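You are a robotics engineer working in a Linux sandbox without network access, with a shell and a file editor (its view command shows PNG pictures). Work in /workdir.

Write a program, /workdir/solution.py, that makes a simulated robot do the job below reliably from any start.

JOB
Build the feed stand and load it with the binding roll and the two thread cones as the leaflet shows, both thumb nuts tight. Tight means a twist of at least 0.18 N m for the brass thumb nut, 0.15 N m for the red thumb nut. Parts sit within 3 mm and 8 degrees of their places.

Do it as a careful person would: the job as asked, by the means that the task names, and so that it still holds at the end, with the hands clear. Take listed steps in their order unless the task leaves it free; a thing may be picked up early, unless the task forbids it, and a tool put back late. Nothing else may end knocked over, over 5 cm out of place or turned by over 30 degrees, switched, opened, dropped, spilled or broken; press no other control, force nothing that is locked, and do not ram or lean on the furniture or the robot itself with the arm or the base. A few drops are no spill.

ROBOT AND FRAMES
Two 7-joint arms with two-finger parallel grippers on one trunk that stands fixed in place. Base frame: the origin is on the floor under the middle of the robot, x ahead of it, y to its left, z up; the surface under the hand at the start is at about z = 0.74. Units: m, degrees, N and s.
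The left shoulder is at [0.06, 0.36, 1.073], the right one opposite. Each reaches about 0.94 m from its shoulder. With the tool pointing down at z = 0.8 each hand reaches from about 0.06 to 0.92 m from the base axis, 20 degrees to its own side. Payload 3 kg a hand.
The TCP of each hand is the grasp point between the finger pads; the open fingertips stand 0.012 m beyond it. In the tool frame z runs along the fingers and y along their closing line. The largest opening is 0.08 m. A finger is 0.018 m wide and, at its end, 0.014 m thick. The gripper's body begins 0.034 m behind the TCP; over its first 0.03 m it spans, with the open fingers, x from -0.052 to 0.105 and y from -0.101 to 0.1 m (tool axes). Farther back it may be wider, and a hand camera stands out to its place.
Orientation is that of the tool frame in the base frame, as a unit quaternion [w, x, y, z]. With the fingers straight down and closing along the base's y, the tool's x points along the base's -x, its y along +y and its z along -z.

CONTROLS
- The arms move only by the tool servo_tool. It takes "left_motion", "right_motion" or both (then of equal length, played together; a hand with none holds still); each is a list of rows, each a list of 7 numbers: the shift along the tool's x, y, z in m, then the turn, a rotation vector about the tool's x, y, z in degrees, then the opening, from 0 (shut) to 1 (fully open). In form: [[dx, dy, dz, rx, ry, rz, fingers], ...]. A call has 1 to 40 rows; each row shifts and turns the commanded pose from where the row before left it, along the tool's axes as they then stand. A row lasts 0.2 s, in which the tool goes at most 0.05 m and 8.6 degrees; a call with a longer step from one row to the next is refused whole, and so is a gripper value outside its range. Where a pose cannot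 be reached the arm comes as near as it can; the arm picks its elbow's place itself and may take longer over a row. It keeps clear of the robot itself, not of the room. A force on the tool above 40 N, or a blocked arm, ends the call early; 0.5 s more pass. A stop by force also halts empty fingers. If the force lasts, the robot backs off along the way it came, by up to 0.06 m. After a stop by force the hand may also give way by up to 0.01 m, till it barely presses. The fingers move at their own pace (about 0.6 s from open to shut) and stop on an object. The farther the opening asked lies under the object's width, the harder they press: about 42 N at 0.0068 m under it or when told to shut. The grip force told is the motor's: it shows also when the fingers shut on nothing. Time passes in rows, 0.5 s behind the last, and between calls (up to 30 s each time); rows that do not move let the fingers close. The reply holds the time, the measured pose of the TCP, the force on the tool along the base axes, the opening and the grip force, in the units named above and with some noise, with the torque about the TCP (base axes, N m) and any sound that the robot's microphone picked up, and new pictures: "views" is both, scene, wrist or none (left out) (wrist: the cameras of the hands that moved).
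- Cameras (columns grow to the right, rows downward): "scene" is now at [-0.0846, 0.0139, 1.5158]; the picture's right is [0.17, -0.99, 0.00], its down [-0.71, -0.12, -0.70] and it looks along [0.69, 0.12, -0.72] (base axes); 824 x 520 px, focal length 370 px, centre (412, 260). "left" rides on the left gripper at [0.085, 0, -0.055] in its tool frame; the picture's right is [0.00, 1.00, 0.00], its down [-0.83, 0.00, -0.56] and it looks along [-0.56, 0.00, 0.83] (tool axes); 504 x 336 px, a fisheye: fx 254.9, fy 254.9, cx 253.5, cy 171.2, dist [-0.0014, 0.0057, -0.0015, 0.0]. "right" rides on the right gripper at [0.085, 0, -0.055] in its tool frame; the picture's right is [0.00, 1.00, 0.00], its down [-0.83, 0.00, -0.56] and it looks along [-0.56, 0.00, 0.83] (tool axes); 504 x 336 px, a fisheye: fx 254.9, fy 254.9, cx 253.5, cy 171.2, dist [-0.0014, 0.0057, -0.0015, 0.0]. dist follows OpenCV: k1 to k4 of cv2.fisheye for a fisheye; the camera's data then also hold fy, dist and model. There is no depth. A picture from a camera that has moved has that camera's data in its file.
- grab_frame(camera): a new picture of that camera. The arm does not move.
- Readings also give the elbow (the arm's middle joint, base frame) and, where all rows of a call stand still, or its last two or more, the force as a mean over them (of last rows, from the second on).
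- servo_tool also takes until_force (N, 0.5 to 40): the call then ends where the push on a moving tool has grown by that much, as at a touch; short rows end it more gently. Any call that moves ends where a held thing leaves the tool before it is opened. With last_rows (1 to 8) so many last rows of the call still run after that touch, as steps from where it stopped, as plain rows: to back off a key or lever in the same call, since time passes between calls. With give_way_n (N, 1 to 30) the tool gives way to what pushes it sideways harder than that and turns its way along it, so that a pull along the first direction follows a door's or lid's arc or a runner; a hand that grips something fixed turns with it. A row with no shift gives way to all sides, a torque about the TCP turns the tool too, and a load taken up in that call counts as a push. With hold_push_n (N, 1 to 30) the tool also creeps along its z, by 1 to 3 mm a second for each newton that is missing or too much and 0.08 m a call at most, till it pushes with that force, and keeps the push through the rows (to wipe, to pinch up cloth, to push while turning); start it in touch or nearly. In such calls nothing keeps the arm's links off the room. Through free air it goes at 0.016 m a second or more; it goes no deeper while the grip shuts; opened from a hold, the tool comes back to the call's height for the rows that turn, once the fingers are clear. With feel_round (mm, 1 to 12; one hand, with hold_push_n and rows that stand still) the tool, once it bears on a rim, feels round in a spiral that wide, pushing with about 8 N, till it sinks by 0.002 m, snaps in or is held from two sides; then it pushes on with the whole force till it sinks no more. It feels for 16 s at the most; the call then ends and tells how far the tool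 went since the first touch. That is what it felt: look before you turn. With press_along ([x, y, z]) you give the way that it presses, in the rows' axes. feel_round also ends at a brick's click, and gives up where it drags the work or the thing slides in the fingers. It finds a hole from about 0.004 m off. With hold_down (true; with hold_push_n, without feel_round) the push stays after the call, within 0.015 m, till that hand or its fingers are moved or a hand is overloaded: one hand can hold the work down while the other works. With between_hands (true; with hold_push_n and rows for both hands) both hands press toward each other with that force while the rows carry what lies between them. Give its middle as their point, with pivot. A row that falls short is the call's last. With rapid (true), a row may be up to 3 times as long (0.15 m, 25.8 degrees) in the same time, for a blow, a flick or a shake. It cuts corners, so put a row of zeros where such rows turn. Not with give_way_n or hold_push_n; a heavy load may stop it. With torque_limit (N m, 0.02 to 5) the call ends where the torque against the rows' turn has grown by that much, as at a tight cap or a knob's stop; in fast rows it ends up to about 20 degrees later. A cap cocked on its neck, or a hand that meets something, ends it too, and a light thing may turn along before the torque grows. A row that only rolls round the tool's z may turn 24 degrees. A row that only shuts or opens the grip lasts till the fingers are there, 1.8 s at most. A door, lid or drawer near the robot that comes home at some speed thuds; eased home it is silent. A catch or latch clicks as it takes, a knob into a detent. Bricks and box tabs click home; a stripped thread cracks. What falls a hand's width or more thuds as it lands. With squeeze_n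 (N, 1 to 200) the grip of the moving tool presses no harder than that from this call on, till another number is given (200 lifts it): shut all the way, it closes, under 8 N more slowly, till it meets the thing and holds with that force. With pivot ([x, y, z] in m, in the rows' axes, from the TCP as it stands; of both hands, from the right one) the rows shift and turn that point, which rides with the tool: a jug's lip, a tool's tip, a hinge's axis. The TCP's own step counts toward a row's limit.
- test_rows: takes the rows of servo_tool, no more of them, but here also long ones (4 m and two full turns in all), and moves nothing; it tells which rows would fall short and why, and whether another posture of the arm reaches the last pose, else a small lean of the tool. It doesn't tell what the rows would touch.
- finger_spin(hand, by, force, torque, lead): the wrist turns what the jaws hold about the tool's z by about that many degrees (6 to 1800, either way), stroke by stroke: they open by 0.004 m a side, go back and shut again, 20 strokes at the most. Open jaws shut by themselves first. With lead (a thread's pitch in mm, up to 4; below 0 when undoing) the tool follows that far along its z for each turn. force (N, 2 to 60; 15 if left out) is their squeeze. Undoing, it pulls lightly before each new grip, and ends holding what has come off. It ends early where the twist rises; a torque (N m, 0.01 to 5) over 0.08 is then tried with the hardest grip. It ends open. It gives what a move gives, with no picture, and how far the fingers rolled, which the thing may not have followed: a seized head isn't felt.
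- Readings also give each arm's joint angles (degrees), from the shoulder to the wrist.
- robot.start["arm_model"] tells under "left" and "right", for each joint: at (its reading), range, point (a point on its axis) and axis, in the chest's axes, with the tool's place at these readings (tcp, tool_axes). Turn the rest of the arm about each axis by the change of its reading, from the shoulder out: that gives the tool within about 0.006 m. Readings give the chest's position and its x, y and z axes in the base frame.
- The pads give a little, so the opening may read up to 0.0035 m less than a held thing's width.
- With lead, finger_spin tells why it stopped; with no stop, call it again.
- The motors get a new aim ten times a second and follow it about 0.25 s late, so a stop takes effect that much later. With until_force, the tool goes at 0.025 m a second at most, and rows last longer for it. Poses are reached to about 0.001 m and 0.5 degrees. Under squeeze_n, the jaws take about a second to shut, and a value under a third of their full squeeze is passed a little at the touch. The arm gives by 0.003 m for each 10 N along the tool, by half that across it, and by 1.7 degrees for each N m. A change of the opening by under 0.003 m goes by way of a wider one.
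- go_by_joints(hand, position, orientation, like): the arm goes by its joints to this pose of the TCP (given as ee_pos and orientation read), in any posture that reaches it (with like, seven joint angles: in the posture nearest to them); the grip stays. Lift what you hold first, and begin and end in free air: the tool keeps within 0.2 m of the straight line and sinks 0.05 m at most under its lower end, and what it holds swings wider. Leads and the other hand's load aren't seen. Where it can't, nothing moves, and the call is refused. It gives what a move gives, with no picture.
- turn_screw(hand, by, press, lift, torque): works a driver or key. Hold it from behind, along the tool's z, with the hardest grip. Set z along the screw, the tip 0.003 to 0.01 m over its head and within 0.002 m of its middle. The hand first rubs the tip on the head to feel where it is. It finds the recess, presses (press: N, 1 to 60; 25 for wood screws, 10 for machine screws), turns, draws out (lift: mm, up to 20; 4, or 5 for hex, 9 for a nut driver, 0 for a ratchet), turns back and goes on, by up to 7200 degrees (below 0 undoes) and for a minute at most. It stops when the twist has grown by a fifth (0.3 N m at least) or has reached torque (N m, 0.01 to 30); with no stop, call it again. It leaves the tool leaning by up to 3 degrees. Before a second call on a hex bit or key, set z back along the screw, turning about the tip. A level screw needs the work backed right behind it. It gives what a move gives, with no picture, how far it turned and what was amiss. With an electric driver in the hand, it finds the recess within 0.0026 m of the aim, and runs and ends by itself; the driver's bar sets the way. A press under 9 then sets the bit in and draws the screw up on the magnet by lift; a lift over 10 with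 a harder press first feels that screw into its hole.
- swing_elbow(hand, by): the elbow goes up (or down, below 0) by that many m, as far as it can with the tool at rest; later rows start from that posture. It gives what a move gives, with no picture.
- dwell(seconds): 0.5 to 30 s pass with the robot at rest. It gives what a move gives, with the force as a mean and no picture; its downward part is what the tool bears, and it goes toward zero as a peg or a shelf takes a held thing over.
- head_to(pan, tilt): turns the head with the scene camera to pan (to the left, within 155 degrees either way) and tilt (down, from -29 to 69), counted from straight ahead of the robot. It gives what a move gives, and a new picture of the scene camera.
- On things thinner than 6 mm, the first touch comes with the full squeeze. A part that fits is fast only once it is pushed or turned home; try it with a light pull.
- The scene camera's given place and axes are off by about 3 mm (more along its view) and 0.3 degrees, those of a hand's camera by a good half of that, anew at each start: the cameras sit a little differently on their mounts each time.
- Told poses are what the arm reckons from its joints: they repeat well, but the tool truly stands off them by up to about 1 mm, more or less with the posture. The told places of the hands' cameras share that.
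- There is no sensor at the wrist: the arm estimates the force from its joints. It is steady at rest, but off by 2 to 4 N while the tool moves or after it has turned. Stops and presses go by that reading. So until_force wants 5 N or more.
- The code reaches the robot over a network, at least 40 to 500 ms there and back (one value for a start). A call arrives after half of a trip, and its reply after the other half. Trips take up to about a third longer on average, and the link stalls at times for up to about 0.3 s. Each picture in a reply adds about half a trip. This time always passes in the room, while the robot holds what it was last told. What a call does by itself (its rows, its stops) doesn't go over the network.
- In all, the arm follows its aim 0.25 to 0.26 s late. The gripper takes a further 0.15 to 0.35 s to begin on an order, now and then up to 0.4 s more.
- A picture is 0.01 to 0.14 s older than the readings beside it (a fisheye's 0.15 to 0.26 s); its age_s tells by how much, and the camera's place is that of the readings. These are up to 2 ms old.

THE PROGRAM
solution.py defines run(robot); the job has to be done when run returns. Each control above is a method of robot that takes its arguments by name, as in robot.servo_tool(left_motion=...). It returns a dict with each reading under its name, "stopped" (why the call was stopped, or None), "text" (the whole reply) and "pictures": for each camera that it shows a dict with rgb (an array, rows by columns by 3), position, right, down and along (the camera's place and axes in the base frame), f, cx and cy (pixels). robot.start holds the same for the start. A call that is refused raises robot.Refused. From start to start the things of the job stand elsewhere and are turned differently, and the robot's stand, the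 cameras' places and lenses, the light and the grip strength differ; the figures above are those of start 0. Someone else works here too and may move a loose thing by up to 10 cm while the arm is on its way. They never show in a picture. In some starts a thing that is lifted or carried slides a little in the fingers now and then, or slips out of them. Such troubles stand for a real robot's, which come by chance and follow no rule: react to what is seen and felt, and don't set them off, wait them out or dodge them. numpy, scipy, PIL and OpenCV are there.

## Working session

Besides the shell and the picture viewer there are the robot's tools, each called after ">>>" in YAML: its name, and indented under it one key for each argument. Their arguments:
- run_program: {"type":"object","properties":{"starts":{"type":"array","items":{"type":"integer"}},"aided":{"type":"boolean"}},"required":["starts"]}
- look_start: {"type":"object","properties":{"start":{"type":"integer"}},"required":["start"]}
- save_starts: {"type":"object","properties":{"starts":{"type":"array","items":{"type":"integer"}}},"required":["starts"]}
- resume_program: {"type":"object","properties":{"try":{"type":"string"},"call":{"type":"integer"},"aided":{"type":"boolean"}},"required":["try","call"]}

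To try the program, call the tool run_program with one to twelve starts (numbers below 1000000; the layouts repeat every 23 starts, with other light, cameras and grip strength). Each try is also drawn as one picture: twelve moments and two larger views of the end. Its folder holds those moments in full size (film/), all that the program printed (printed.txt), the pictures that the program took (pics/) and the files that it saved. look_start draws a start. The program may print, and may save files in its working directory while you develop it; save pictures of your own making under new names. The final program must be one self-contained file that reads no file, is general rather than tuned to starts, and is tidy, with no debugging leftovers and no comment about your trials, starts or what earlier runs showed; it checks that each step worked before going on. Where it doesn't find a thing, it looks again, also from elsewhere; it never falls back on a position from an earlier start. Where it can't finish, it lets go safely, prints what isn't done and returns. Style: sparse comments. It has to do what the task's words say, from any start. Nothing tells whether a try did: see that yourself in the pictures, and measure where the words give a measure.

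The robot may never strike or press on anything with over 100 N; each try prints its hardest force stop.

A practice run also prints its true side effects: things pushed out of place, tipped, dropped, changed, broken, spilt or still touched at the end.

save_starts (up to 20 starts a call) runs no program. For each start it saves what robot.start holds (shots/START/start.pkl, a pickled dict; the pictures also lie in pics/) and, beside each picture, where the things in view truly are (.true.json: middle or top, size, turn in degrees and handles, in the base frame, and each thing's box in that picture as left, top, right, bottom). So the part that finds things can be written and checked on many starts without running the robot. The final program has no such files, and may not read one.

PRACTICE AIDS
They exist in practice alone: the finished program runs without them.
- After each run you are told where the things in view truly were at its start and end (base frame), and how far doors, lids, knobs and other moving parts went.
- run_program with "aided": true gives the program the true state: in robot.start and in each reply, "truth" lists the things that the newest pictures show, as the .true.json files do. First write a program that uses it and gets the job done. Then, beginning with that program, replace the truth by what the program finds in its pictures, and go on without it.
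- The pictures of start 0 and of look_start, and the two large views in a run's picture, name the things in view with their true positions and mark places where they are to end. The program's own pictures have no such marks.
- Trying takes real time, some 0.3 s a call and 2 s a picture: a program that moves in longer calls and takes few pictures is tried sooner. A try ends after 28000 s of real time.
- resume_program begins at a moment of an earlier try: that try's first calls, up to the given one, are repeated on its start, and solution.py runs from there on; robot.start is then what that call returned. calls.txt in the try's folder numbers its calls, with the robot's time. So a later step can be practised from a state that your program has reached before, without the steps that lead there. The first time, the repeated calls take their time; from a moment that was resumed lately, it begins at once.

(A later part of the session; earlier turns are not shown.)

```bash
cd /workdir; cat src/d_bench.py src/g_eyes.py
```

```text
# ---------------------------------------------------------------- the bench

KIT = ['yellow flange', 'white flange', 'roll', 'red cone', 'pad', 'pad', 'washer', 'plate', 'plate', 'mast', 'black cone',
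       'roller', 'guide', 'holder', 'holder', 'brass nut', 'red nut', 'pin', 'pin', 'spring']
STANDS = {'pin': 'cup', 'mast': 'block', **dict.fromkeys(['washer', 'roller', 'spring', 'plate', 'pad', 'guide'], 'peg')}

# What to look for: colour, radius and height of a blob.
CUES = {
    'yellow flange': [(YELLOW, 60, 5)], 'white flange': [(WHITE, 60, 5)], 'roll': [(BLACK, 48, 15)],
    'red cone': [(RED, 24, 15), (RED, 20, 45)], 'black cone': [(BLACK, 24, 15), (BLACK, 20, 45)],
    'pad': [(ORANGE, 25, 12)], 'washer': [(RED, 25, 8)], 'plate': [(BLACK, 30, 10)], 'roller': [(GREEN, 10, 18)],
    'guide': [(BLACK, 11, 18)], 'holder': [(WHITE, 14, 28), (WHITE, 14, 10)], 'brass nut': [(YELLOW, 15, 7)],
    'red nut': [(RED, 12, 6)], 'spring': [(WOOD, 8, 4), (WHITE, 8, 8), (STEEL, 8, 8)],
    'pin': [(WOOD, 10, 12)], 'mast': [(WOOD, 13, 22)],
}
RODS = ('pin', 'mast')

# The furniture, from the middle of the mat's foot.
MAT_HALF, BASE_HALF = np.array([168, 439]), np.array([75, 170])
TABLE_FRONT, TABLE_BACK, TABLE_HALF = -195, 380, 507
LEAFLET_FOOT, LEAFLET_LEAN, LEAFLET_HALF, LEAFLET_TOP = 181, 0.56, 214, 266
WALL, DOOR_FRAME = 540, (-145, 510)
LETTERING = (-71, -130, 0), (-55, -10, 20)  # on the base


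class Thing:
    def __init__(self, name, T=None):
        self.name, self.shape, self.T = name, SHAPES[name], T
        self.standing, self.seated, self.goal, self.last = name in STANDS, False, None, None

    def lose(self):
        self.T, self.last = None, self.last if self.T is None else self.middle
        self.seated, self.goal = False, None

    @property
    def look(self):
        return self.shape + SHAPES[STANDS[self.name]] if self.standing else self.shape

    @property
    def middle(self):
        return apply(self.T, UP * self.shape.height / 2)

    @property
    def lying(self):
        return self.T is not None and 60 < tilt(self.T) < 120

    @property
    def fair(self):
        """The least likeness at which it counts as seen."""
        return 0.36 if self.name in (*RODS, 'spring') else 0.45 if self.name == 'holder' else 0.5

    @property
    def sure(self):
        return self.fair + 0.22


def box_distance(points, T, low, high):
    q = apply(inverse(T), points)
    return np.linalg.norm(np.maximum(np.maximum(low - q, q - high), 0), axis=-1)


def first(pair):
    return pair[0]


def nearest(views, place, count):
    showing = [view for view in views if view.shows(np.array([place]))[0]]
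    return sorted(showing, key=lambda view: np.linalg.norm(view.eye - place))[:count]


class Bench:
    """What is known of the table and the things on it."""

    def __init__(self):
        self.base, self.mat = Thing('base'), None
        self.parts, self.stands = [Thing(name) for name in KIT], []

    def things(self, *but):
        return [t for t in [self.base] + self.parts + self.stands if t.T is not None and t not in but]

    def screens(self, *but):
        """Cylinders that hide what is behind them."""
        return np.vstack([np.zeros((0, 5))] + [t.shape.columns(t.T) for t in self.things(*but)]) - [0, 0, 0, 0, 1.5]

    def move_base(self, T):
        change = T @ inverse(self.base.T)
        for thing in [self.base] + [part for part in self.parts if part.goal]:
            thing.T = change @ thing.T

    def stack(self, post):
        return [post] + [part for part in self.parts if part.goal and part.goal.host is post]

    def move_post(self, post, T):
        change = T @ inverse(post.T)
        for thing in self.stack(post):
            thing.T = change @ thing.T

    def lift(self, thing):
        if thing.standing:
            self.stands, thing.standing = self.stands + [Thing(STANDS[thing.name], thing.T)], False

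    @contextmanager
    def supposing(self, moves):
        stands, before = self.stands, [(thing, thing.T, thing.standing) for thing in moves]
        for thing, T in moves.items():
            self.lift(thing)
            thing.T = T
        yield
        self.stands = stands
        for thing, T, standing in before:
            thing.T, thing.standing = T, standing

    def inside_mat(self, place):
        """How far a place lies inside the mat's edge, and the way out there."""
        q = apply(inverse(self.mat), place)[:2]
        k = np.argmin(MAT_HALF - abs(q))
        return MAT_HALF[k] - abs(q[k]), self.mat[:3, k] * np.sign(q[k])

    @property
    def free_y(self):
        """How far to the left a hand can roll without nearing the wall."""
        return self.mat[1, 3] + WALL - 135

    def on_base(self, points, margin=0):
        return (abs(apply(inverse(self.base.T), points)[..., :2]) < BASE_HALF + margin).all(-1)

    def ground_distance(self, points):
        return np.minimum.reduce([
            box_distance(points, self.mat, [TABLE_FRONT, -TABLE_HALF, -60], [TABLE_BACK, TABLE_HALF, 0]),
            box_distance(points, self.mat, [*-MAT_HALF, 0], [*MAT_HALF, MAT_TOP - TABLE_TOP]),
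            box_distance(points, self.base.T, [*-BASE_HALF, 0], [*BASE_HALF, 12])])

    def wall_distance(self, points):
        x, y, z = np.moveaxis(apply(inverse(self.mat), points), -1, 0)
        before = (LEAFLET_FOOT + LEAFLET_LEAN * z - x) / np.hypot(1, LEAFLET_LEAN)
        leaflet = np.linalg.norm(np.maximum([before, abs(y + 4) - LEAFLET_HALF, z - LEAFLET_TOP], 0), axis=0)
        return np.minimum.reduce([leaflet, WALL - y, np.hypot(*np.maximum([x - DOOR_FRAME[0], DOOR_FRAME[1] - y], 0))])

    def room(self, beads, things):
        """How far each set of spheres (x, y, z, radius) keeps from these things, up to 40."""
        flat = beads.reshape(-1, 4)
        gaps = np.full(len(flat), 40.)
        for thing in things:
            shape = thing.look
            near = np.flatnonzero((flat[:, 2] - flat[:, 3] < shape.columns(thing.T)[:, 4].max() + 40)
                                  & (apart(flat.T, thing.middle) < np.hypot(shape.radius, shape.height / 2) + flat[:, 3] + 40))
            if len(near):
                gaps[near] = np.minimum(gaps[near], shape.distance(apply(inverse(thing.T), flat[near, :3])) - flat[near, 3])
        return gaps.reshape(beads.shape[:-1]).min(-1)

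    def open_ground(self, view):
        """The pixels that look at the table, with no known part in the way."""
        camera = inverse(self.mat) @ view.camera
        eye, rays = camera[:3, 3], view.rays() @ camera[:3, :3].T
        x, y, _ = np.moveaxis(eye - rays * eye[2] / np.minimum(rays[..., 2:], -1e-3), -1, 0)
        ground = (x > TABLE_FRONT) & (x < TABLE_BACK) & (abs(y) < TABLE_HALF)
        facing = np.array([1, 0, -LEAFLET_LEAN])
        _, y, z = np.moveaxis(eye + rays * (LEAFLET_FOOT - eye @ facing) / np.maximum(rays @ facing, 1e-3)[..., None], -1, 0)
        ground &= (abs(y + 4) > LEAFLET_HALF + 4) | (z < -5)
        known = [apply(thing.T, thing.look.edges[:, :3]) for thing in self.things(self.base, *self.stands) if thing.name != 'guide']
        return view.without(view.clear * cv2.resize(ground.astype(np.float32), view.clear.shape[::-1]), known, 3)

    def chart(self, views, colour, height):
        """Places 2.5 mm apart at a height over the mat, and how well the pictures agree on an unexplained colour there."""
        xs, ys = np.arange(TABLE_FRONT, 280, 2.5), np.arange(-TABLE_HALF, TABLE_HALF, 2.5)
        spots = apply(self.mat, grid(xs, ys, [height + MAT_TOP - TABLE_TOP])).reshape(len(xs), len(ys), 3)
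        total, weight = 0, 0.3
        for view in views:
            pixels = view.project(spots)
            trust = sample(self.open_ground(view), pixels) * np.minimum(1, 300 / np.linalg.norm(spots - view.eye, axis=2)) ** 2
            total, weight = total + trust * view.colour(pixels, colour), weight + trust
        return spots, total / weight

    def streak(self, thing, views):
        """How clear the best streak of steel as long as this rod is, and the rod's pose if it lay there."""
        spots, seen = self.chart(views, STEEL, 8)
        seen, found = seen * (box_distance(spots, self.base.T, *LETTERING) > 0), []
        for a in range(0, 180, 2):
            along, across = (grid(*[np.arange(-125, 126, 2.5)] * 2, [0]) @ turn(z=a))[:, :2].T
            bar = (ramp(abs(along) - thing.shape.height / 2, 1, -1) * ramp(abs(across), 6, 3)).reshape(101, 101)
            fits = cv2.filter2D(seen, -1, (bar - cv2.GaussianBlur(bar, (0, 0), 5)) / bar.sum())
            axes = self.mat[:3, :3] @ turn(z=a) @ turn(y=90)
            found.append((fits.max(), thing.shape.rested(spots.reshape(-1, 3)[fits.argmax()], axes, MAT_TOP)))
        return max(found, key=first)

    def hints(self, thing, views, count):
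        """The places where the pictures agree best on an unexplained blob of the thing's colour."""
        if thing.last is not None:
            yield thing.last
        for colour, radius, height in CUES[thing.name]:
            spots, seen = self.chart(views, colour, height)
            possible = self.wall_distance(spots) > radius / 2
            if thing.standing:
                inside = box_distance(spots, self.mat, [*(12 - MAT_HALF), 0], [*(MAT_HALF - 12), 100]) == 0
                possible &= inside & ~self.on_base(spots, 20)
                seen *= possible
            elif colour == WOOD:
                continue
            seen = cv2.GaussianBlur(seen, (0, 0), radius / 5) - 0.7 * cv2.GaussianBlur(seen, (0, 0), radius / 1.5)
            for x, y, r, _, _ in self.screens(*self.stands):
                possible &= apart(spots.T, (x, y)).T > r + 2
            for _ in range(count):
                place = spots[np.unravel_index(np.where(possible, seen, -1).argmax(), seen.shape)]
                possible &= apart(spots.T, place).T > 1.3 * radius + 8
                yield place

    def attitudes(self, thing, place):
        """Ways in which a thing may rest at a place, each with its levels: the usual ones, then the rare ones."""
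        shape = thing.shape
        headings = [heading(self.mat[:3, 0]) + a for a in ([0] if shape.round else [0, -10, 10])]
        depth, out = self.inside_mat(place)
        levels = [TABLE_TOP] * int(depth < 10) + [MAT_TOP] * int(depth > -15) + [MAT_TOP + 12] * int(self.on_base(place, 15))
        usual, rare = [(turn(z=a), levels) for a in headings], []
        if thing.name in RODS and thing.lying:
            ends = [turn(z=heading(thing.T[:3, 2]) + end) for end in ([0] if shape.round else [0, 180])]
            return [[(end @ turn(y=90 + lean), levels) for lean in leans] for end in ends for leans in ([0], [-8, -4, 4, 8])]
        if thing.standing or thing.name in RODS:
            return [usual]
        columns = self.screens(thing)
        gaps = apart(columns.T, place) - columns[:, 2]
        levels += sorted(columns[(gaps < 10) & (columns[:, 2] > 7), 4] + 1.5)[-1:]
        if min(gaps, default=np.inf) < shape.radius + shape.height / 2 or self.on_base(place, shape.radius):
            rare += [(turn(z=a) @ turn(y=lean), levels[:2]) for a in range(0, 360, 45)
                     for lean in [12, 25, 45] + [78] * int(shape.height > shape.radius)]
        if abs(depth) < shape.radius + shape.height / 3:
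            leans = (10,) if shape.radius > 40 else (12, 25, 45)
            usual += [(turn(*np.cross(UP, out) * a), [TABLE_TOP, TABLE_TOP + 3]) for a in leans]
        if shape.height > 0.8 * shape.radius:
            rare += [(turn(z=a) @ turn(y=90 + shape.taper), levels) for a in range(0, 360, 12 if shape.height > 60 else 30)]
        if not shape.round:
            rare += [(turn(z=a), levels) for a in range(20, 350, 10)]
        return [usual, rare + [(turn(z=a) @ turn(x=180), levels) for a in headings]]

    def match(self, thing, place, views, attitudes):
        """The best of these attitudes near a place: its likeness and pose."""
        shape, others, views = thing.look, self.screens(thing), nearest(views, place, 6)
        line, tried = np.arange(-4, 5) * np.clip(shape.radius / 6, 2.5, 4), []
        for axes, levels in attitudes:
            shifts = grid(line, line, np.subtract(levels, levels[0]))
            tried.append(search(shape, shape.rested(place, axes, levels[0]), views, others, shifts))
        found = []
        for _, T in sorted(tried, key=first, reverse=True)[:3]:
            _, T = search(shape, T, views, others, grid(line, line, [0]))
            lean = 6 if 1 < tilt(T) < 60 else 2 if thing.name in RODS and 1 < tilt(T) % 90 < 89 else 0.3
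            T, _ = refine(shape, T, views, others, [4, 4, 1 + lean / 3, lean, lean, 8], windows=(4, 3, 2, 2))
            found.append((likeness(shape, T, views, others)[0] * self.possible(thing, T), T))
        return max(found, key=first)

    def possible(self, thing, T):
        others, middle = self.things(thing, *self.stands), apply(T, UP * thing.shape.height / 2)
        return (self.room(np.array([[*middle, 2]]), others) > 0 and self.wall_distance(middle) > thing.shape.radius / 3
                and thing.shape.distance(apply(inverse(T), [other.middle for other in others])).min() > 2
                and (self.inside_mat(T[:3, 3])[0] > 10 or not thing.standing))

    def settle(self, thing, T):
        """Takes a pose as measured, but lays a rod flat that seems to lie nearly so."""
        thing.T = T
        if thing.name in RODS and thing.lying:
            level = MAT_TOP + 12 * self.on_base(thing.middle) if self.inside_mat(thing.middle)[0] > 0 else TABLE_TOP
            flat = thing.shape.rested(thing.middle, turn(z=heading(T[:3, 2])) @ turn(y=90), level)
            if apply(T, [[0, 0, 0], UP * thing.shape.height])[:, 2].max() < flat[2, 3] + 4.5:
                thing.T = flat

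    def sightings(self, thing, views):
        """Likeness and pose of what may be the thing, the likelier first."""
        if thing.name in RODS and not thing.standing:
            clear, thing.T = self.streak(thing, views)
            found = [self.match(thing, thing.middle, views, ways) for ways in self.attitudes(thing, thing.middle) if clear > 0.2]
            log('streak', clear, [f[0] for f in found])
            thing.T = None
            yield max(found, key=first, default=(0, None))
        for place in self.hints(thing, views, 4):
            found = []
            for attitudes in self.attitudes(thing, place):
                found.append(self.match(thing, place, views, attitudes))
                if found[-1][0] > thing.sure and thing.name != 'holder':
                    break
            yield max(found, key=first)

    def find(self, thing, views):
        """Searches the pictures for a thing, first in its stand if it has one."""
        thing.T, standing = None, thing.standing
        for thing.standing in [True, False] if standing else [False]:
            found = [(0, None)]
            for sighting in self.sightings(thing, views):
                found.append(sighting)
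                if sighting[0] > thing.sure:
                    break
            score, T = max(found, key=first)
            if score > thing.fair:
                self.settle(thing, T)
                return score
        thing.standing = standing
        return 0

# ---------------------------------------------------------------- looking

class Eyes:
    """Takes the pictures and keeps the bench up to date."""

    def __init__(self, bench, arms, planner):
        self.bench, self.arms, self.planner = bench, arms, planner

    def park(self, arm):
        if np.linalg.norm(arm.tool[:3, 3] - arm.rest[:3, 3]) > 20:
            arm.move(*self.planner.route(arm, arm.rest))
        if arm.swivel > 12:
            arm.unswivel()

    def travel(self, arm, end, look=False):
        far = apart(arm.tool[:3, 3], end[:3, 3]) > 100
        for other in self.arms:
            if other is not arm or (not arm.held and arm.swivel > (12 if far else 20)):
                self.park(other)
        return arm.move(*self.planner.route(arm, end), look=look)

    def overview(self, arm, again=0):
        """High poses from which a hand sees its half of the table."""
        x, y, _ = self.bench.base.T[:3, 3]
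        stops = [[(-115, 130, 0), (-115, 380, 0), (75, 330, -90), (75, 150, 70)],
                 [(-130, 260, 0), (-20, 380, 70), (60, 250, -30), (-20, 40, -140), (-60, 60, 60)]][again]
        return [tool_at((x + dx, y + arm.sign * dy, 1020), arm.sign * yaw) for dx, dy, yaw in stops]

    def find_base(self, views):
        base, places = self.bench.base, grid(np.arange(450, 950, 5.), np.arange(-400, 500, 5.), [MAT_TOP + 12])
        blue = np.max([view.colour(view.project(places), BLUE) * view.shows(places) for view in views], 0)
        place = places[cv2.blur(blue.reshape(100, -1), (68, 30)).argmax()] - 12 * UP
        line, others = np.arange(-30, 31, 3.), self.bench.screens(base, *[part for part in self.bench.parts if part.seated])
        score, T = max((search(base.shape, pose(place, turn(z=a)), views, others, grid(line, line, [0]))
                        for a in range(-21, 22, 3)), key=first)
        T, _ = refine(base.shape, T, views, others, [5, 5, 0, 0.1, 0.1, 2], windows=(6, 4, 3, 2))
        score = likeness(base.shape, T, views, others)[0]
        log('base', T, score)
        return T if score > 0.4 else None

    def survey(self):
        """Finds the base, calibrates both cameras on it, and finds the mat and the parts."""
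        bench, views, high = self.bench, [], []
        for arm in self.arms:
            arm.move(raised(arm.tool, max(0, 1020 - arm.tool[2, 3])), arm.rest)
            arm.unswivel()
        for y in (150, 30, 280):
            views.append(self.arms[0].move(tool_at((560, y, 1020)), look=True))
            bench.base.T = self.find_base(views)
            if bench.base.T is not None:
                break
        else:
            raise Trouble('the base is not to be seen')
        for arm in self.arms:
            over = bench.base.T[:3, 3] * [1, 1, 0] + [0, 40 * arm.sign, 0]
            round_base = [tool_at(over + z * UP, heading(over - arm.shoulder) + arm.sign * yaw)
                          for z, yaw in ((990, 80), (905, 80), (905, 0), (905, -80), (905, -160))]
            views = [arm.move(T, look=True) for T in self.overview(arm) + round_base]
            arm.move(raised(arm.tool, 115), arm.rest)
            self.park(arm)
            bench.base.T, share = refine(bench.base.shape, bench.base.T, views, np.zeros((0, 5)), [5, 5, 0, 0.1, 0.1, 2],
                                         mount=arm.mount, windows=(8, 6, 4, 3, 2, 2, 1.5, 1.5))
            log('calibrated', arm, bench.base.T, share)
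            high += views[:5]
        line = np.arange(-40, 41, 2.)
        _, T = search(SHAPES['mat'], raised(bench.base.T, TABLE_TOP - MAT_TOP), high, bench.screens(), grid(line, line, [0]))
        bench.mat, _ = refine(SHAPES['mat'], T, high, bench.screens(), [5, 5, 0.1, 0, 0, 1])
        for part in bench.parts:
            score = bench.find(part, high)
            log('found', part, score)

    def seek(self, thing, goal=None):
        """Looks for a part on its post and round the place where it was last, then all over the table."""
        rounds = [[(arm, T) for T in self.overview(arm, again)] for again in (0, 1) for arm in self.arms]
        if thing.last is not None:
            arm = min(self.arms, key=lambda arm: apart(arm.shoulder, thing.last))
            out = unit((thing.last - arm.shoulder) * [1, 1, 0])
            over = arm.shoulder + out * min(apart(arm.shoulder, thing.last) - 30, 740) - 80 * UP
            over[1] = min(over[1], self.bench.free_y)
            tools = np.array([tool_at(over, heading(out) + arm.sign * yaw) for yaw in range(70, -131, -20)])
            tools = tools[self.planner.strain(arm, tools, 80) < np.inf]
            if len(tools):
                rounds.insert(0, [(arm, T) for T in tools[[0, len(tools) // 2, -1]]])
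        views, before = [], None
        for stops in rounds:
            for arm, T in stops:
                if self.planner.strain(arm, T[None], 80)[0] < np.inf:
                    views.append(self.travel(arm, T, look=True))
                    self.watch(views[-1])
            if goal and self.on_post(thing, goal, nearest(views, goal.T[:3, 3], 3), goal.entry + 14):
                return
            score = self.bench.find(thing, views)
            log('found', thing, score)
            if score > thing.sure or (score and before is not None and apart(before, thing.middle) < 6):
                return
            before = thing.middle if score else None
        if thing.T is None:
            raise Trouble(f'the {thing.name} is not to be found')

    def watch(self, view):
        """Gives up the loose parts that a picture should show and does not. Tells whether there are any."""
        line, gone = np.arange(-3, 4, 1.5), []
        for part in self.bench.parts:
            if part.T is not None and not part.goal and not part.standing and np.linalg.norm(part.middle - view.eye) < 330:
                seen = part.shape, part.T, [view], self.bench.screens(part)
                if view.features(*seen[:2], seen[3])[1] > 0.6 and search(*seen, grid(line, line, [0]))[0] < 0.6 * part.fair:
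                    gone.append(part)
        for part in gone:
            log('gone', part.name)
            part.lose()
        return bool(gone)

    def inspect(self, thing, views):
        """Measures a part that should be where it was. Tells whether it is."""
        bench, shape, line = self.bench, thing.look, np.arange(-4., 5)
        others = bench.screens(thing)

        def fit(T, doubt=0.):
            uneven = tilt(T) > 3 or thing.goal or abs(bench.inside_mat(thing.middle)[0]) < shape.radius + 3
            lean = 1 if thing.name in RODS and not thing.goal else 4 if uneven else 0.4
            _, T = search(shape, T, views, others, grid(line, line, [0]))
            T, _ = refine(shape, T, views, others, [2, 2, 1 + lean / 4, lean, lean, 3])
            return support(shape, T, views, others) - doubt, T

        fits = [fit(thing.T)]
        if not thing.goal and thing.name not in RODS and (thing.last is not None or fits[0][0] < 0.08):
            fits += [fit(bench.match(thing, thing.middle, views, ways)[1], 0.02) for ways in bench.attitudes(thing, thing.middle)]
        _, T = max(fits, key=first)
        score = likeness(shape, T, views, others)[0]
        log('inspect', thing, T, views, score, fits[0][0])
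        if score > thing.fair:
            bench.settle(thing, T)
        return score > thing.fair

    def inspect_hold(self, arm, view):
        """Measures how a part sits in the fingers. Tells by how much it has moved."""
        thing, tool, views = arm.held, arm.tool, [view]
        shape, others = thing.shape, self.bench.screens(thing)
        firm, _ = refine(shape, thing.T, views, others, [0.6, 0.3, 0.6, 0.3, 0.7, 0.3], tool, windows=(3, 2, 1.5, 1.5))
        shifts, fits = grid(np.arange(-6., 7), [0], np.arange(-6., 14)) @ tool[:3, :3].T, []
        for a in (0, -3, 3, -6, 6, -10, 10, -15, 15, -21, 21, -28, 28):
            _, T = search(shape, tool @ pose(axes=turn(y=a)) @ arm.hold, views, others, shifts)
            T, _ = refine(shape, T, views, others, [1.5, 0.4, 2, 0.5, 3, 0.5], tool, windows=(4, 3, 2, 1.5))
            fits.append((support(shape, T, views, others) - 0.002 * angle(T[:3, 2], firm[:3, 2]), T))
        steady = support(shape, firm, views, others)
        best, slid = max(fits, key=first)
        T = slid if best > 1.8 * max(steady, 0) + 0.06 else firm
        log('hold', arm, firm, slid, views, [steady, best], T is slid)
        moved = np.linalg.norm(apply(T, shape.edges[:, :3]) - apply(thing.T, shape.edges[:, :3]), axis=1).max()
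        thing.T, arm.hold = T, inverse(tool) @ T
        return moved

    def inspect_host(self, goal, views):
        """Measures the base, and the lean of the pin or mast that a part is to go on."""
        bench, host = self.bench, goal.host
        T, share = refine(bench.base.shape, bench.base.T, views, bench.screens(bench.base), [1.5, 1.5, 0.8, 0.1, 0.1, 0.3],
                          pose(goal.T[:3, 3]), windows=(6, 4, 3, 2, 1.5))
        log('host', bench.base, T, views, share)
        if share < 0.3:
            raise Trouble('the base is not where it was')
        bench.move_base(T)
        if host is not bench.base:
            T, share = refine(host.shape, host.T, views, bench.screens(host), [0.15, 0.15, 0.3, 0.8, 0.8, 1],
                              raised(host.T, 10), windows=(6, 4, 3, 2, 1.5))
            log('host', host, T, views, share)
            if share > 0.3:
                bench.move_post(host, T)
            elif share < 0.2 and bench.stack(host) == [host]:
                host.lose()
                raise Trouble(f'the {host.name} is not in its socket')

    def on_post(self, thing, goal, views, highest):
        """Looks for a part on its post, up to so high over its seat. Tells whether it is there."""
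        shape, others, seat = thing.shape, self.bench.screens(thing), goal.seat
        line = np.arange(-1.5, 1.6, 0.75)
        _, T = max((search(shape, seat @ pose(UP * h), views, others, grid(line, line, line))
                    for h in np.arange(0, highest + 1, 3)), key=first)
        T, share = refine(shape, seat @ pose(UP * (T[2, 3] - seat[2, 3])), views, others, [0.5, 0.5, 2, 0.8, 0.8, 2])
        score = likeness(shape, T, views, others)[0]
        log('onpost', thing, goal, T, views, score, share)
        if score < thing.fair or share < (0.42 if thing.name in RODS else 0.2):
            return False
        thing.T, thing.goal, thing.standing = T, goal, False
        thing.seated = goal.height(thing) < 4 and goal.kind != 'thread'
        return True
```

```bash
cd /workdir; cat src/c_vision.py; cat build.py; cat dev/devlog.py; cat dev/t19.py
```

```text
# ---------------------------------------------------------------- pictures

TABLE_TOP, MAT_TOP = 740, 752
CAMERA_FROM_TOOL = np.array([0, -39.2, -93.3])  # in the camera's axes


def hand_pieces(opening):
    """Corners of the fingers and the palm in the tool frame."""
    finger = np.array([(0, 12), (14, 12), (0, -6), (16, -6), (12, -34), (29, -24), (29, -34)], float)
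    fingers = [np.array([(x, side * (opening / 2 + y), z) for y, z in finger for x in (-9.5, 9.5)]) for side in (-1, 1)]
    return fingers, [grid([-23, 23], [y, y + 17], [-34, -50]) for y in range(-102, 102, 17)]


def sample(image, pixels):
    flat = pixels.reshape(-1, pixels.shape[-2], 2).astype(np.float32)
    found = cv2.remap(image, flat[..., 0], flat[..., 1], cv2.INTER_LINEAR)
    return found.reshape(pixels.shape[:-1] + image.shape[2:])


class View:
    """A picture of a hand's camera, with its colours taken relative to the mat."""

    def __init__(self, picture, tool, opening, mount, mat_colour=None):
        u, _, v = np.linalg.svd(np.array([picture[k] for k in ('right', 'down', 'along')], float).T)
        self.told = pose(tool[:3, 3] + u @ v @ CAMERA_FROM_TOOL, u @ v)
        self.mount, self.tool, self.opening = mount, tool, opening
        self.focal, self.lens = np.array([picture['f'], picture['fy']]), picture['dist']
        self.centre = np.array([picture['cx'], picture['cy']]) - 0.5
        rgb = np.asarray(picture['rgb'], np.float32)
        lit = cv2.circle(np.zeros(rgb.shape[:2], np.float32), self.centre.astype(int).tolist(), 272, 1, -1)
        lit[:3] = lit[-3:] = lit[:, :3] = lit[:, -3:] = 0
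        fingers, palm = hand_pieces(opening)
        self.field = self.without(lit, [apply(tool, corners) for corners in palm], 5)
        self.clear = self.without(self.field, [apply(tool, corners) for corners in fingers], 5)
        logs = np.log(cv2.GaussianBlur(rgb, (0, 0), 0.8) + 8)
        self.mat_colour = self._mat_colour(logs, mat_colour)
        self.image = (cv2.GaussianBlur(rgb, (0, 0), 0.6) + 8) * np.exp(-self.mat_colour)
        self.colours = self._classes(logs - self.mat_colour)

    @property
    def camera(self):
        return self.told @ self.mount

    @property
    def eye(self):
        return self.camera[:3, 3]

    def project(self, points):
        camera = self.camera
        q = (points - camera[:3, 3]) @ camera[:3, :3]
        r = np.hypot(q[..., 0], q[..., 1]) + 1e-9
        a = np.arctan2(r, q[..., 2])
        bent = a * np.polyval([*self.lens[::-1], 1], a * a)
        return self.centre + self.focal * q[..., :2] * (bent / r)[..., None]

    def rays(self):
        """Directions of every other pixel, in the camera's axes."""
        rows, columns = (np.arange(0.5, n, 2) for n in self.clear.shape)
        bent = (np.stack(np.meshgrid(columns, rows), -1) - self.centre) / self.focal
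        a = np.linalg.norm(bent, axis=2, keepdims=True)
        return np.dstack([unit(bent) * np.sin(a), np.cos(a)])

    def slopes(self, points):
        """Pixels of the points, and how they move with each coordinate."""
        pixels = self.project(points[:, None] + 0.1 * np.eye(4, 3, -1))
        return pixels[:, 0], 10 * (pixels[:, 1:] - pixels[:, :1])

    def without(self, mask, bodies, border):
        mask = mask.copy()
        for corners in bodies:
            hull = cv2.convexHull(self.project(corners).astype(np.int32))
            cv2.fillConvexPoly(mask, hull, 0)
            cv2.polylines(mask, [hull], True, 0, border)
        return mask

    def shows(self, points):
        pixels, (x, y, z) = self.project(points), apply(inverse(self.tool), points).T
        before_fingers = (z < 30) & ((x > 10) | (abs(y) < self.opening / 2 - 1))
        return np.where(before_fingers, sample(self.field, pixels), sample(self.clear, pixels)) > 0.9

    def _mat_colour(self, logs, before):
        spots = grid(np.arange(560, 870, 8.), np.arange(-340, 450, 8.), [MAT_TOP])
        spots = spots[self.shows(spots)]
        if len(spots) < 50:
            return before if before is not None else np.median(logs.reshape(-1, 3), 0)
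        seen = sample(logs, self.project(spots))
        colour = np.median(seen, 0) if before is None else before
        for _ in range(3):
            off = seen - colour
            alike = (np.ptp(off, axis=1) < 0.07) & (abs(off[:, 1]) < 0.45)
            if alike.sum() > 30:
                colour = np.median(seen[alike], 0)
        return colour

    def _classes(self, logs):
        red, blue, light = logs[..., 0] - logs[..., 1], logs[..., 2] - logs[..., 1], logs.max(2)

        def near(r, b, reach):
            return ramp(np.hypot(red - r, blue - b), 1.25 * reach, 0.75 * reach)

        grey = near(0.02, 0.03, 0.16)
        plain = (near(0, 0, 0.04) * (abs(light) < 0.4) * self.clear).astype(np.float32)
        around = cv2.blur(plain * light, (71, 71)) / (cv2.blur(plain, (71, 71)) + 0.03)
        mat = near(0, 0, 0.11) * ramp(abs(light - around), 0.35, 0.15)
        blue_base, wood = near(-0.21, 0.25, 0.17), near(0.23, -0.23, 0.17)
        maps = [ramp(red, 0.5, 0.7) * ramp(blue, -0.45, -0.3),
                near(0.52, -0.7, 0.25),
                ramp(blue, -0.45, -0.65) * ramp(red + 0.5 * blue, 0.15, 0.0),
                ramp(red, -0.2, -0.35) * ramp(blue, -0.05, -0.2),
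                blue_base,
                wood,
                ramp(light, -0.5, -0.75) * near(0.02, 0.05, 0.3),
                grey * ramp(light - around + 3 * red, 0.1, 0.3),
                near(0.045, 0.11, 0.075) * ramp(light, -0.8, -0.55),
                mat,
                np.full_like(red, 0.5)]
        return np.vstack(maps).astype(np.float32)

    def colour(self, pixels, classes):
        """How well the pixels match their colour classes."""
        rows = np.clip(pixels[..., 1], 0, len(self.clear) - 1) + classes * len(self.clear)
        return sample(self.colours, np.stack([pixels[..., 0], rows], -1))

    def features(self, shape, T, others, kind='outline'):
        """The shape's outline or surface points that this picture shows, in the base frame."""
        rows = getattr(shape, kind)(apply(inverse(T), self.eye))
        count = len(rows)
        rows[:, :3] = apply(T, rows[:, :3])
        for k in range(3, rows.shape[1] - 1, 3):
            rows[:, k:k + 3] = rows[:, k:k + 3] @ T[:3, :3].T
        if count:
            rows = rows[self.shows(rows[:, :3]) & ~hidden(rows[:, :3], self.eye, others)]
        return rows, len(rows) / max(count, 1)


def edge_frames(view, rows):
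    """Pixels, slopes and image normals of outline points, and which of them border the body."""
    pixels, slopes = view.slopes(rows[:, :3])
    run = unit(np.einsum('ni,nij->nj', rows[:, 3:6], slopes))
    normals = run[:, ::-1] * [1, -1]
    outward = dot(normals, np.einsum('ni,nij->nj', rows[:, 6:9], slopes))
    return pixels, slopes, normals * np.where(outward < 0, -1, 1)[:, None], outward != 0


def likeness(shape, T, views, others, shifts=np.zeros((1, 3))):
    """How well the shape matches the pictures at each shift of its pose, from 0 to about 1."""
    total, weight = np.zeros(len(shifts)), 0.1
    for view in views:
        rows, share = view.features(shape, T, others)
        if share < 0.2 or len(rows) < 8:
            continue
        rows = rows[::len(rows) // 100 + 1]
        pixels, slopes, normals, rim = edge_frames(view, rows)
        pixels = pixels + np.einsum('si,nij->snj', shifts, slopes)
        inner, outer = pixels - 1.5 * normals, pixels + 1.5 * normals
        step = np.linalg.norm(np.sqrt(sample(view.image, inner)) - np.sqrt(sample(view.image, outer)), axis=2)
        step = ramp(step, 0.03, 0.2)
        border = np.where(rows[:, 9] == ANY, 0.7 * step, view.colour(inner, rows[:, 9]) - view.colour(outer, rows[:, 9]))
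        skin, _ = view.features(shape, T, others, 'surface')
        skin, filled = skin[skin[:, 6] != ANY], step
        if len(skin):
            pixels, slopes = view.slopes(skin[:, :3])
            filled = view.colour(pixels + np.einsum('si,nij->snj', shifts, slopes), skin[:, 6])
        score = step.mean(1) + (border * rim).sum(1) / max(rim.sum(), 1) + filled.mean(1)
        trust = share * min(1, 250 / np.linalg.norm(T[:3, 3] - view.eye))
        total, weight = total + trust * score / 2.5, weight + trust
    return total / weight


def search(shape, T, views, others, shifts):
    scores = likeness(shape, T, views, others, shifts)
    return scores.max(), shifted(T, shifts[scores.argmax()])


def edge_offsets(view, rows, window):
    """How far the nearest fitting edge lies from each outline point, in pixels along its normal."""
    pixels, slopes, normals, rim = edge_frames(view, rows)
    steps = np.arange(-window - 2, window + 2.01, 0.5)
    line = pixels[:, None] + steps[:, None] * normals[:, None]
    aside = (normals[:, ::-1] * [1, -1])[:, None]
    profile = sum(sample(view.image, line + k * aside) for k in (-1, 0, 1)) / 3
    slope = np.linalg.norm(profile[:, 4:-2] - profile[:, 2:-4], axis=2)
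    own = view.colour(line, rows[:, 9:])
    inner, outer = own[:, :-6], own[:, 6:]
    fitting = 0.15 + np.where(rim[:, None], inner * (1 - 0.7 * outer), inner * outer)
    steps = steps[3:-3]
    peaks = np.zeros(slope.shape, bool)
    peaks[:, 1:-1] = (slope[:, 1:-1] >= slope[:, 2:]) & (slope[:, 1:-1] > slope[:, :-2])
    contrast = slope / np.sqrt(profile[:, 3:-3].mean(2) + 0.01) / 2
    best = (peaks * np.sqrt(contrast) * fitting * np.exp(-(steps / window) ** 2)).argmax(1).clip(1, len(steps) - 2)
    n = np.arange(len(rows))
    before, peak, after = (slope[n, best + k] for k in (-1, 0, 1))
    offsets = steps[best] + (0.25 * (before - after) / np.minimum(before - 2 * peak + after, -1e-6)).clip(-0.5, 0.5)
    weights = peaks[n, best] * ramp(contrast[n, best], 0.012, 0.06) * ramp(fitting[n, best], 0.1, 0.5) * np.where(rim, 1, 0.5)
    return offsets, weights, np.einsum('nij,nj->ni', slopes, normals)


def support(shape, T, views, others):
    """How much edge lies on the outline beyond what chance would give, as a share of the shape's edge points."""
    total = 0
    for view in views:
        rows, _ = view.features(shape, T, others)
        if len(rows):
            offsets, weights, _ = edge_offsets(view, rows, 2)
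            total += (weights * np.exp(-(offsets / 0.7) ** 2) - 0.12).sum()
    return total / len(shape.edges) / len(views)


def refine(shape, T, views, others, spread, about=None, mount=None, windows=(4, 3, 2, 2, 1.5)):
    """Fits the pose to the edges in the pictures, and with it the camera's mount if one is given.

    spread: how far the pose may be off along and round the axes of the frame `about`.
    Also gives the share of edges that fit.
    """
    about = pose(apply(T, UP * shape.height / 2)) if about is None else about
    spread = np.r_[spread, [1.5, 1.5, 2, 0.25, 0.25, 0.25] if mount is not None else []]
    prior, moved, share = np.diag(1 / np.maximum(spread, 1e-3) ** 2), np.zeros(len(spread)), 0
    for window in windows:
        found = []
        for view in views:
            rows, _ = view.features(shape, T, others)
            if len(rows) >= 8:
                offsets, weights, by_place = edge_offsets(view, rows, window)
                frames = [(about, 1)] + [(view.camera, -1)] * (mount is not None)
                found.append(np.column_stack([offsets, weights] + [
                    sign * by @ frame[:3, :3] for frame, sign in frames
                    for by in (by_place, np.radians(np.cross(rows[:, :3] - frame[:3, 3], by_place)))]))
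        if not found:
            return T, 0
        offsets, weights, by = np.split(np.vstack(found), [1, 2], axis=1)
        change = np.zeros(len(spread))
        for _ in range(6):
            misses = offsets - by @ change[:, None]
            trust = weights / (1 + (misses / (0.25 * window)) ** 2)
            change = np.linalg.solve(by.T @ (trust * by) + prior, (by.T @ (trust * offsets))[:, 0] - prior @ moved)
        share = np.mean((abs(misses) < 0.8) & (weights > 0.1))
        moved += change
        T = about @ pose(change[:3], turn(*change[3:6])) @ inverse(about) @ T
        about = shifted(about, about[:3, :3] @ change[:3])
        if mount is not None:
            mount[:] = mount @ pose(change[6:9], turn(*change[9:]))
    return T, share
"""python build.py [final]: joins src/ into solution.py"""
import glob, re, sys
text = ''.join(open(f).read() + '\n' for f in sorted(glob.glob('/workdir/src/[a-z]_*.py'))).rstrip('\n') + '\n'
text = re.sub(r'\n{4,}', '\n\n\n', text)
if sys.argv[1:] == ['final']:
    text = re.sub(r'^ *log\(.*\n', '', text, flags=re.M)
else:
    text += open('/workdir/dev/devlog.py').read()
compile(text, 'solution.py', 'exec')
open('/workdir/solution.py', 'w').write(text)
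print(len(text.split('\n')), 'lines')


# ---- development logging
import pickle, time
REC = dict(views={}, fits=[], calls=0, moves=[])
STATE = {}
def _r(v, n=1): return np.round(np.asarray(v, float), n).tolist()
def _rv(T): return Rotation.from_matrix(T[:3, :3]).as_rotvec(degrees=True)
def _d(A, B, at=None):
    at = np.zeros(3) if at is None else at
    return '%s %s' % (_r(apply(B, at) - apply(A, at)), _r(_rv(pose(axes=B[:3, :3] @ A[:3, :3].T))))
LINES = []
def say(*a):
    LINES.append('%4d %5.0f ' % (REC['calls'], STATE.get('t', 0)) + ' '.join(map(str, a)))
    open('log.txt', 'a').write(LINES[-1] + '\n')
def _fit(kind, thing, T, views, **k):
    b = STATE['job'].bench
    REC['fits'].append(dict(kind=kind, name=thing.name, standing=thing.standing, before=thing.T, T=T, views=[v.id for v in views], others=b.screens(thing), call=REC['calls'], **k))
TRUE = {'washer': 'washer', 'white flange': 'white', 'roll': 'binding', 'yellow flange': 'yellow', 'spring': 'spring', 'roller': 'roller', 'pin': 'spool pin', 'plate': 'plate', 'pad': 'foam', 'holder': 'holder', 'black cone': 'black thread', 'red cone': 'red thread'}
def _true(thing, T):
    mid = apply(T, UP * thing.shape.height / 2)
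    L = [t for t in STATE.get('truth') or [] if TRUE.get(thing.name, '?') in t['name']]
    if not L: return ''
    t = min(L, key=lambda t: np.linalg.norm(mid - 1000 * np.array(t['centre'])))
    return 'TRUE-est %s tilt %s' % (_r(1000 * np.array(t['centre']) - mid), t['tilt'])
def log(kind, *a):
    if kind == 'follow':
        arm, part, opt = a
        REC['moves'].append((REC['calls'], arm.side, part[-1], arm.tool, arm.force, arm.width, arm.reply[arm.side + '_joint angles'], opt, arm.reply[arm.side + '_elbow']))
        if arm.reply['stopped'] and 'until_force' not in opt: say('STOPPED', arm.reply['stopped'], _r(arm.tool[:3, 3]))
        extra = [l for l in arm.reply['text'].split('\n') if any(w in l.lower() for w in ('sound', 'thud', 'crack', 'click', 'heard', 'microphone'))]
        if extra: say('SOUND', extra)
    elif kind == 'view':
        arm, v = a; v.id = REC['calls']
        REC['views'][v.id] = dict(side=arm.side, tool=arm.tool, width=arm.width, mount=arm.mount, mat_colour=v.mat_colour, truth=arm.reply.get('truth'))
    elif kind == 'base': say('base', _r(a[0][:3, 3]), _r(_rv(a[0])), _r(a[1], 2))
    elif kind == 'calibrated': say('calibrated', a[0].side, _r(a[1][:3, 3]), _r(_rv(a[1]), 2), 'mount', _r(a[0].mount[:3, 3]), _r(_rv(a[0].mount), 2), _r(a[2], 2))
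    elif kind == 'found': say('found', a[0].name, _r(a[1], 2), *(() if a[0].T is None else (_r(a[0].T[:3, 3]), 't%d' % tilt(a[0].T), a[0].standing)))
    elif kind == 'inspect':
        t, T, views, score, share = a; _fit(kind, t, T, views, score=score); say('  inspect', t.name, _d(t.T, T), 'score %.2f share %.2f' % (score, share), _true(t, T))
    elif kind == 'hold':
        arm, firm, slid, views, scores, took = a; t = arm.held; I = inverse(arm.tool); _fit(kind, t, firm, views, slid=slid, scores=scores)
        say('  hold', 'firm', _d(I @ t.T, I @ firm), 'slid', _d(I @ t.T, I @ slid), _r(scores, 2), 'SLID' * took, _true(t, firm))
    elif kind == 'host':
        t, T, views, share = a; _fit(kind, t, T, views, score=share); say('  host', t.name, _d(t.T, T, UP * t.shape.height), 'share %.2f' % share, 'at', _r(T[:3, 3]), 't%.1f' % tilt(T))
    elif kind == 'onpost':
        t, goal, T, views, score, share = a; _fit(kind, t, T, views, score=score); say('  onpost', t.name, _r(T[:3, 3] - goal.seat[:3, 3]), 't%.1f' % tilt(T), 'score %.2f share %.2f' % (score, share), _true(t, T))
    elif kind == 'plan':
        name, p, goal = a
        say('PLAN', name, *(('none',) if not p.arm else (p.thing.name, p.arm.side, 'cost %.1f pitch %d' % (p.cost, angle(p.grip.tool[:3, 2], -UP)), 'from', _r(p.thing.T[:3, 3], 0), '' if p.goal is goal else 'to %s' % _r(p.goal.T[:3, 3], 0))))
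        REC.setdefault('states', {})[REC['calls']] = _state(STATE['job']); pickle.dump(REC, open('rec.pkl', 'wb'))
    elif kind == 'aim':
        arm, goal = a; t = arm.held
        if 'truth' in STATE['robot'].start and t.name in TRUE and goal.host:
            r = STATE['robot'].grab_frame(camera=arm.side); REC['calls'] += 1
            v = View(r['pictures'][arm.side], arm.tool, arm.width, arm.mount, arm.mat_colour); v.id = REC['calls']
            REC['views'][v.id] = dict(side=arm.side, tool=arm.tool, width=arm.width, mount=arm.mount, mat_colour=v.mat_colour, truth=r.get('truth'))
            _fit('aim', t, t.T, [v], goal=goal.T)
            L = [q for q in r.get('truth') or [] if TRUE[t.name] in q['name']]
            if L:
                q = min(L, key=lambda q: np.linalg.norm(t.middle - 1000 * np.array(q['centre'])))
                b = STATE['job'].bench.base.T; nominal = np.array([695, 60 + 50 * round((b[1, 3] - 60) / 50), 0]) + apply(inverse(b), goal.T[:3, 3])
                e = (1000 * np.array(q['centre']) - nominal) * [1, 1, 0]
                say('  AIM', t.name, 'true miss', _r(e[:2], 2), 'tool', _r((e @ arm.tool[:3, :3])[:2], 2), 'believed', _r((t.middle - goal.T[:3, 3])[:2], 2), 'tilt', q['tilt'])
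    elif kind == 'grip': say('  grip w %.1f (%.1f) F %s' % (a[0].width, a[1].grip.width, _r(a[0].force)), a[0].reply[a[0].side + '_grasp_force'])
    elif kind in ('touch', 'entry', 'down', 'push'): say('  ' + kind, 'left %.1f F %s' % (a[1], _r(a[0].force)), 'z %.1f' % a[0].tool[2, 3], 'stop' if a[0].reply['stopped'] else '')
    elif kind == 'stroke': say('    stroke', a[1], 'w %.1f F %s M %s z %.1f' % (a[0].width, _r(a[0].force), a[0].reply[a[0].side + '_moment'], a[0].tool[2, 3]), a[0].reply[a[0].side + '_grasp_force'])
    elif kind == 'trouble':
        import sys
        say('TROUBLE', sys.exc_info()[1]); REC.setdefault('states', {})[REC['calls']] = _state(STATE['job'])
    else: say(kind, *a)
def _state(job):
    b = job.bench
    return dict(base=b.base.T, mat=b.mat, stands=[(t.name, t.T) for t in b.stands], arms=[(a.mount.copy(), a.mat_colour) for a in job.arms],
                parts=[(t.T, t.standing, t.seated, STEPS.index(t.goal.step) if t.goal else None, t.last) for t in b.parts])
def _restore(job, S):
    b = job.bench; b.base.T, b.mat, b.stands = S['base'], S['mat'], [Thing(*s) for s in S['stands']]
    for a, (m, c) in zip(job.arms, S['arms']): a.mount[:] = m; a.mat_colour = c
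    for t, (T, st, se, k, last) in sorted(zip(b.parts, S['parts']), key=lambda x: -1 if x[1][3] is None else x[1][3]):
        t.T, t.standing, t.last = T, st, last
        t.goal = None if k is None else job.goal(STEPS[k]); t.seated = se
    job.recover()
RESUME, DROPS = None, {}
def _drops(job):
    lower = job.lower
    def dropping(arm, goal):
        name = arm.held.name
        if DROPS.get(name):
            share = DROPS[name].pop(0)
            way = job.planner.route(arm, raised(goal.T @ job.planner.placing(arm, arm.held, inverse(arm.hold), arm.grip_width, goal)[1] @ inverse(arm.hold), goal.entry + HOVER))
            poses = sum([arm.line(a, b) for a, b in zip([arm.tool] + way, way)], [])
            arm.follow(poses[:max(1, int(share * len(poses)))]); thing = arm.held; arm.held = None; w = arm.width
            arm.fingers(w + 10); arm.fingers(0); thing.lose(); say('FORCED DROP', name, _r(arm.tool[:3, 3]))
            raise Trouble('dropped')
        return lower(arm, goal)
    job.lower = dropping
class Counting:
    def __init__(s, robot): s.robot = robot; s.start = robot.start; s.Refused = robot.Refused
    def __getattr__(s, name):
        def call(**k):
            r = getattr(s.robot, name)(**k); REC['calls'] += 1
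            STATE['t'] = r.get('time_s', STATE.get('t', 0))
            if r.get('pictures'): STATE['truth'] = r.get('truth')
            return r
        return call
def run(robot):
    STATE['robot'] = robot; job = STATE['job'] = Job(Counting(robot))
    if RESUME: job.eyes.survey = lambda: _restore(job, pickle.loads(RESUME))
    if DROPS:
        plans = DROPS.pop('by', None)
        if plans: DROPS.update(plans[int(abs(robot.start['pictures']['left']['rgb'].astype(int).sum())) % len(plans)])
        say('DROPS', DROPS); _drops(job)
    try:
        job.build()
    finally:
        REC['end'] = [(t.name, t.T, t.seated) for t in [job.bench.base] + job.bench.parts]
        pickle.dump(REC, open('rec.pkl', 'wb'))
from lib import *
import time
def goals(b):
    on=lambda at,z,e,kind='post': Goal(b.base,pose((*at,z)),e-z,kind)
    yield 'roller',on(ROLLER_PIN,12,47)
    yield 'washer',on(SPINDLE,12,86)
    yield 'white flange',on(SPINDLE,16,86)
    yield 'roll',on(SPINDLE,31,86,'hub')
    yield 'yellow flange',on(SPINDLE,44,86)
    yield 'spring',on(SPINDLE,61,86)
    yield 'brass nut',on(SPINDLE,78.3,86,'thread')
    for s in SOCKETS: yield 'pin',on(s,12,29.6)
    for n,z in (('plate',30),('pad',33),('holder',41)):
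        for s in SOCKETS: yield n,on(s,z,96)
    yield 'black cone',on(SOCKETS[0],41,96)
    yield 'red cone',on(SOCKETS[1],41,96)
    yield 'mast',on(MAST_SOCKET,12,42)
    yield 'guide',on(MAST_SOCKET,161,180)
    yield 'red nut',on(MAST_SOCKET,183,192.5,'thread')
for k in map(int,sys.argv[1:]):
    b=bench_of(k);arms=[Arm(Fake,s) for s in ('left','right')];P=Planner(b,arms);t0=time.time();out=[]
    for name,goal in goals(b):
        for it in range(8):
            cands=[t for t in b.parts if t.name==name and not t.seated]
            plan=P.next_move(cands,goal)
            if not plan.arm:
                pickle.dump((b,goal),open('/tmp/stuck%d.pkl'%k,'wb'))
                out.append('**%s NONE**'%name);t=cands[0];t.T=goal.T;t.seated=True;t.standing=False;break
            t=plan.thing;c,turns,h=P.placing(plan.arm,t,plan.grip.tool,plan.grip.width,plan.goal)
            pitch=angle(plan.grip.tool[:3,2],-UP)
            if plan.cost>2.5 or plan.goal is not goal or len(sys.argv)==2: out.append('%s:%s%s c%.1f p%d h%d'%(t.name,plan.arm.side[0],'' if plan.goal is goal else '>'+plan.goal.kind+str(plan.goal.T[:2,3].round().astype(int).tolist()),plan.cost,pitch,h))
            if t.standing: b.stands.append(Thing(STANDS[t.name],t.T));t.standing=False
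            t.T=plan.goal.T@turns
            if plan.goal is goal:
                t.seated=True
                if name=='roll': t.T=raised(goal.T,-12)
                break
    print(k,'%ds'%(time.time()-t0),' | '.join(out),flush=True)
```

```bash
cd /workdir; python build.py; cd dev; export OMP_NUM_THREADS=1; (timeout 560 python t19.py 0 1 2 3 4 5 6 7 8 9 10 11 > /tmp/t19a.txt 2>&1 &) ; timeout 560 python t19.py 12 13 14 15 16 17 18 19 20 21 22 > /tmp/t19b.txt 2>&1; sleep 5; cat /tmp/t19a.txt /tmp/t19b.txt | cut -c1-420 | head -40
```

```text
1891 lines
0 12s brass nut:l>mat[816, 370] c4.9 p17 h0 | holder:r c6.3 p45 h0 | mast:r>mat[576, 60] c0.9 p0 h0
1 8s 
2 10s brass nut:l>mat[596, 320] c7.7 p52 h0 | red nut:r>mat[676, -220] c6.2 p25 h0
3 10s brass nut:l>mat[596, 420] c6.9 p52 h0 | holder:r c3.5 p25 h0 | red nut:r>mat[676, -120] c3.5 p0 h0
4 7s holder:r c7.1 p39 h0
5 7s 
6 9s red nut:r>mat[676, -290] c7.3 p52 h0
7 9s brass nut:l>mat[746, 360] c4.9 p17 h0 | black cone:r>mat[666, -180] c2.3 p25 h0 | holder:r c4.5 p32 h0
8 10s white flange:l c4.1 p25 h14 | brass nut:l>mat[816, 370] c5.0 p17 h0 | holder:r c2.8 p17 h0
9 8s red nut:r>mat[676, -170] c5.0 p17 h0
10 7s mast:r>mat[576, 10] c0.8 p0 h0 | red cone:r c2.9 p32 h0
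11 9s brass nut:l>mat[816, 370] c4.1 p9 h0
12 11s mast:r>mat[576, 60] c0.9 p0 h0 | holder:r c3.5 p32 h0
13 8s holder:r c6.6 p61 h0 | red nut:r>mat[676, -170] c6.8 p25 h0
14 9s brass nut:l>mat[816, 370] c4.4 p9 h0
15 15s mast:r>mat[576, 60] c0.9 p0 h0 | holder:r>mat[655, -338] c16.2 p77 h0 | holder:r c7.6 p52 h1
16 10s black cone:r c3.1 p32 h0 | red nut:r>mat[676, -120] c3.5 p0 h0
17 8s **brass nut NONE** | mast:r>mat[576, 60] c0.8 p0 h0
18 7s **holder NONE**
19 11s brass nut:l>mat[676, 440] c6.1 p39 h0 | red nut:r>mat[676, -120] c4.6 p9 h0
20 10s mast:r>mat[576, 10] c0.9 p0 h0 | holder:r c4.0 p32 h0
21 9s mast:r>mat[576, 60] c0.8 p0 h0 | holder:r c3.0 p25 h0
22 10s white flange:l c2.5 p9 h17 | mast:r>mat[576, 60] c0.9 p0 h0 | holder:r c3.7 p32 h0
```

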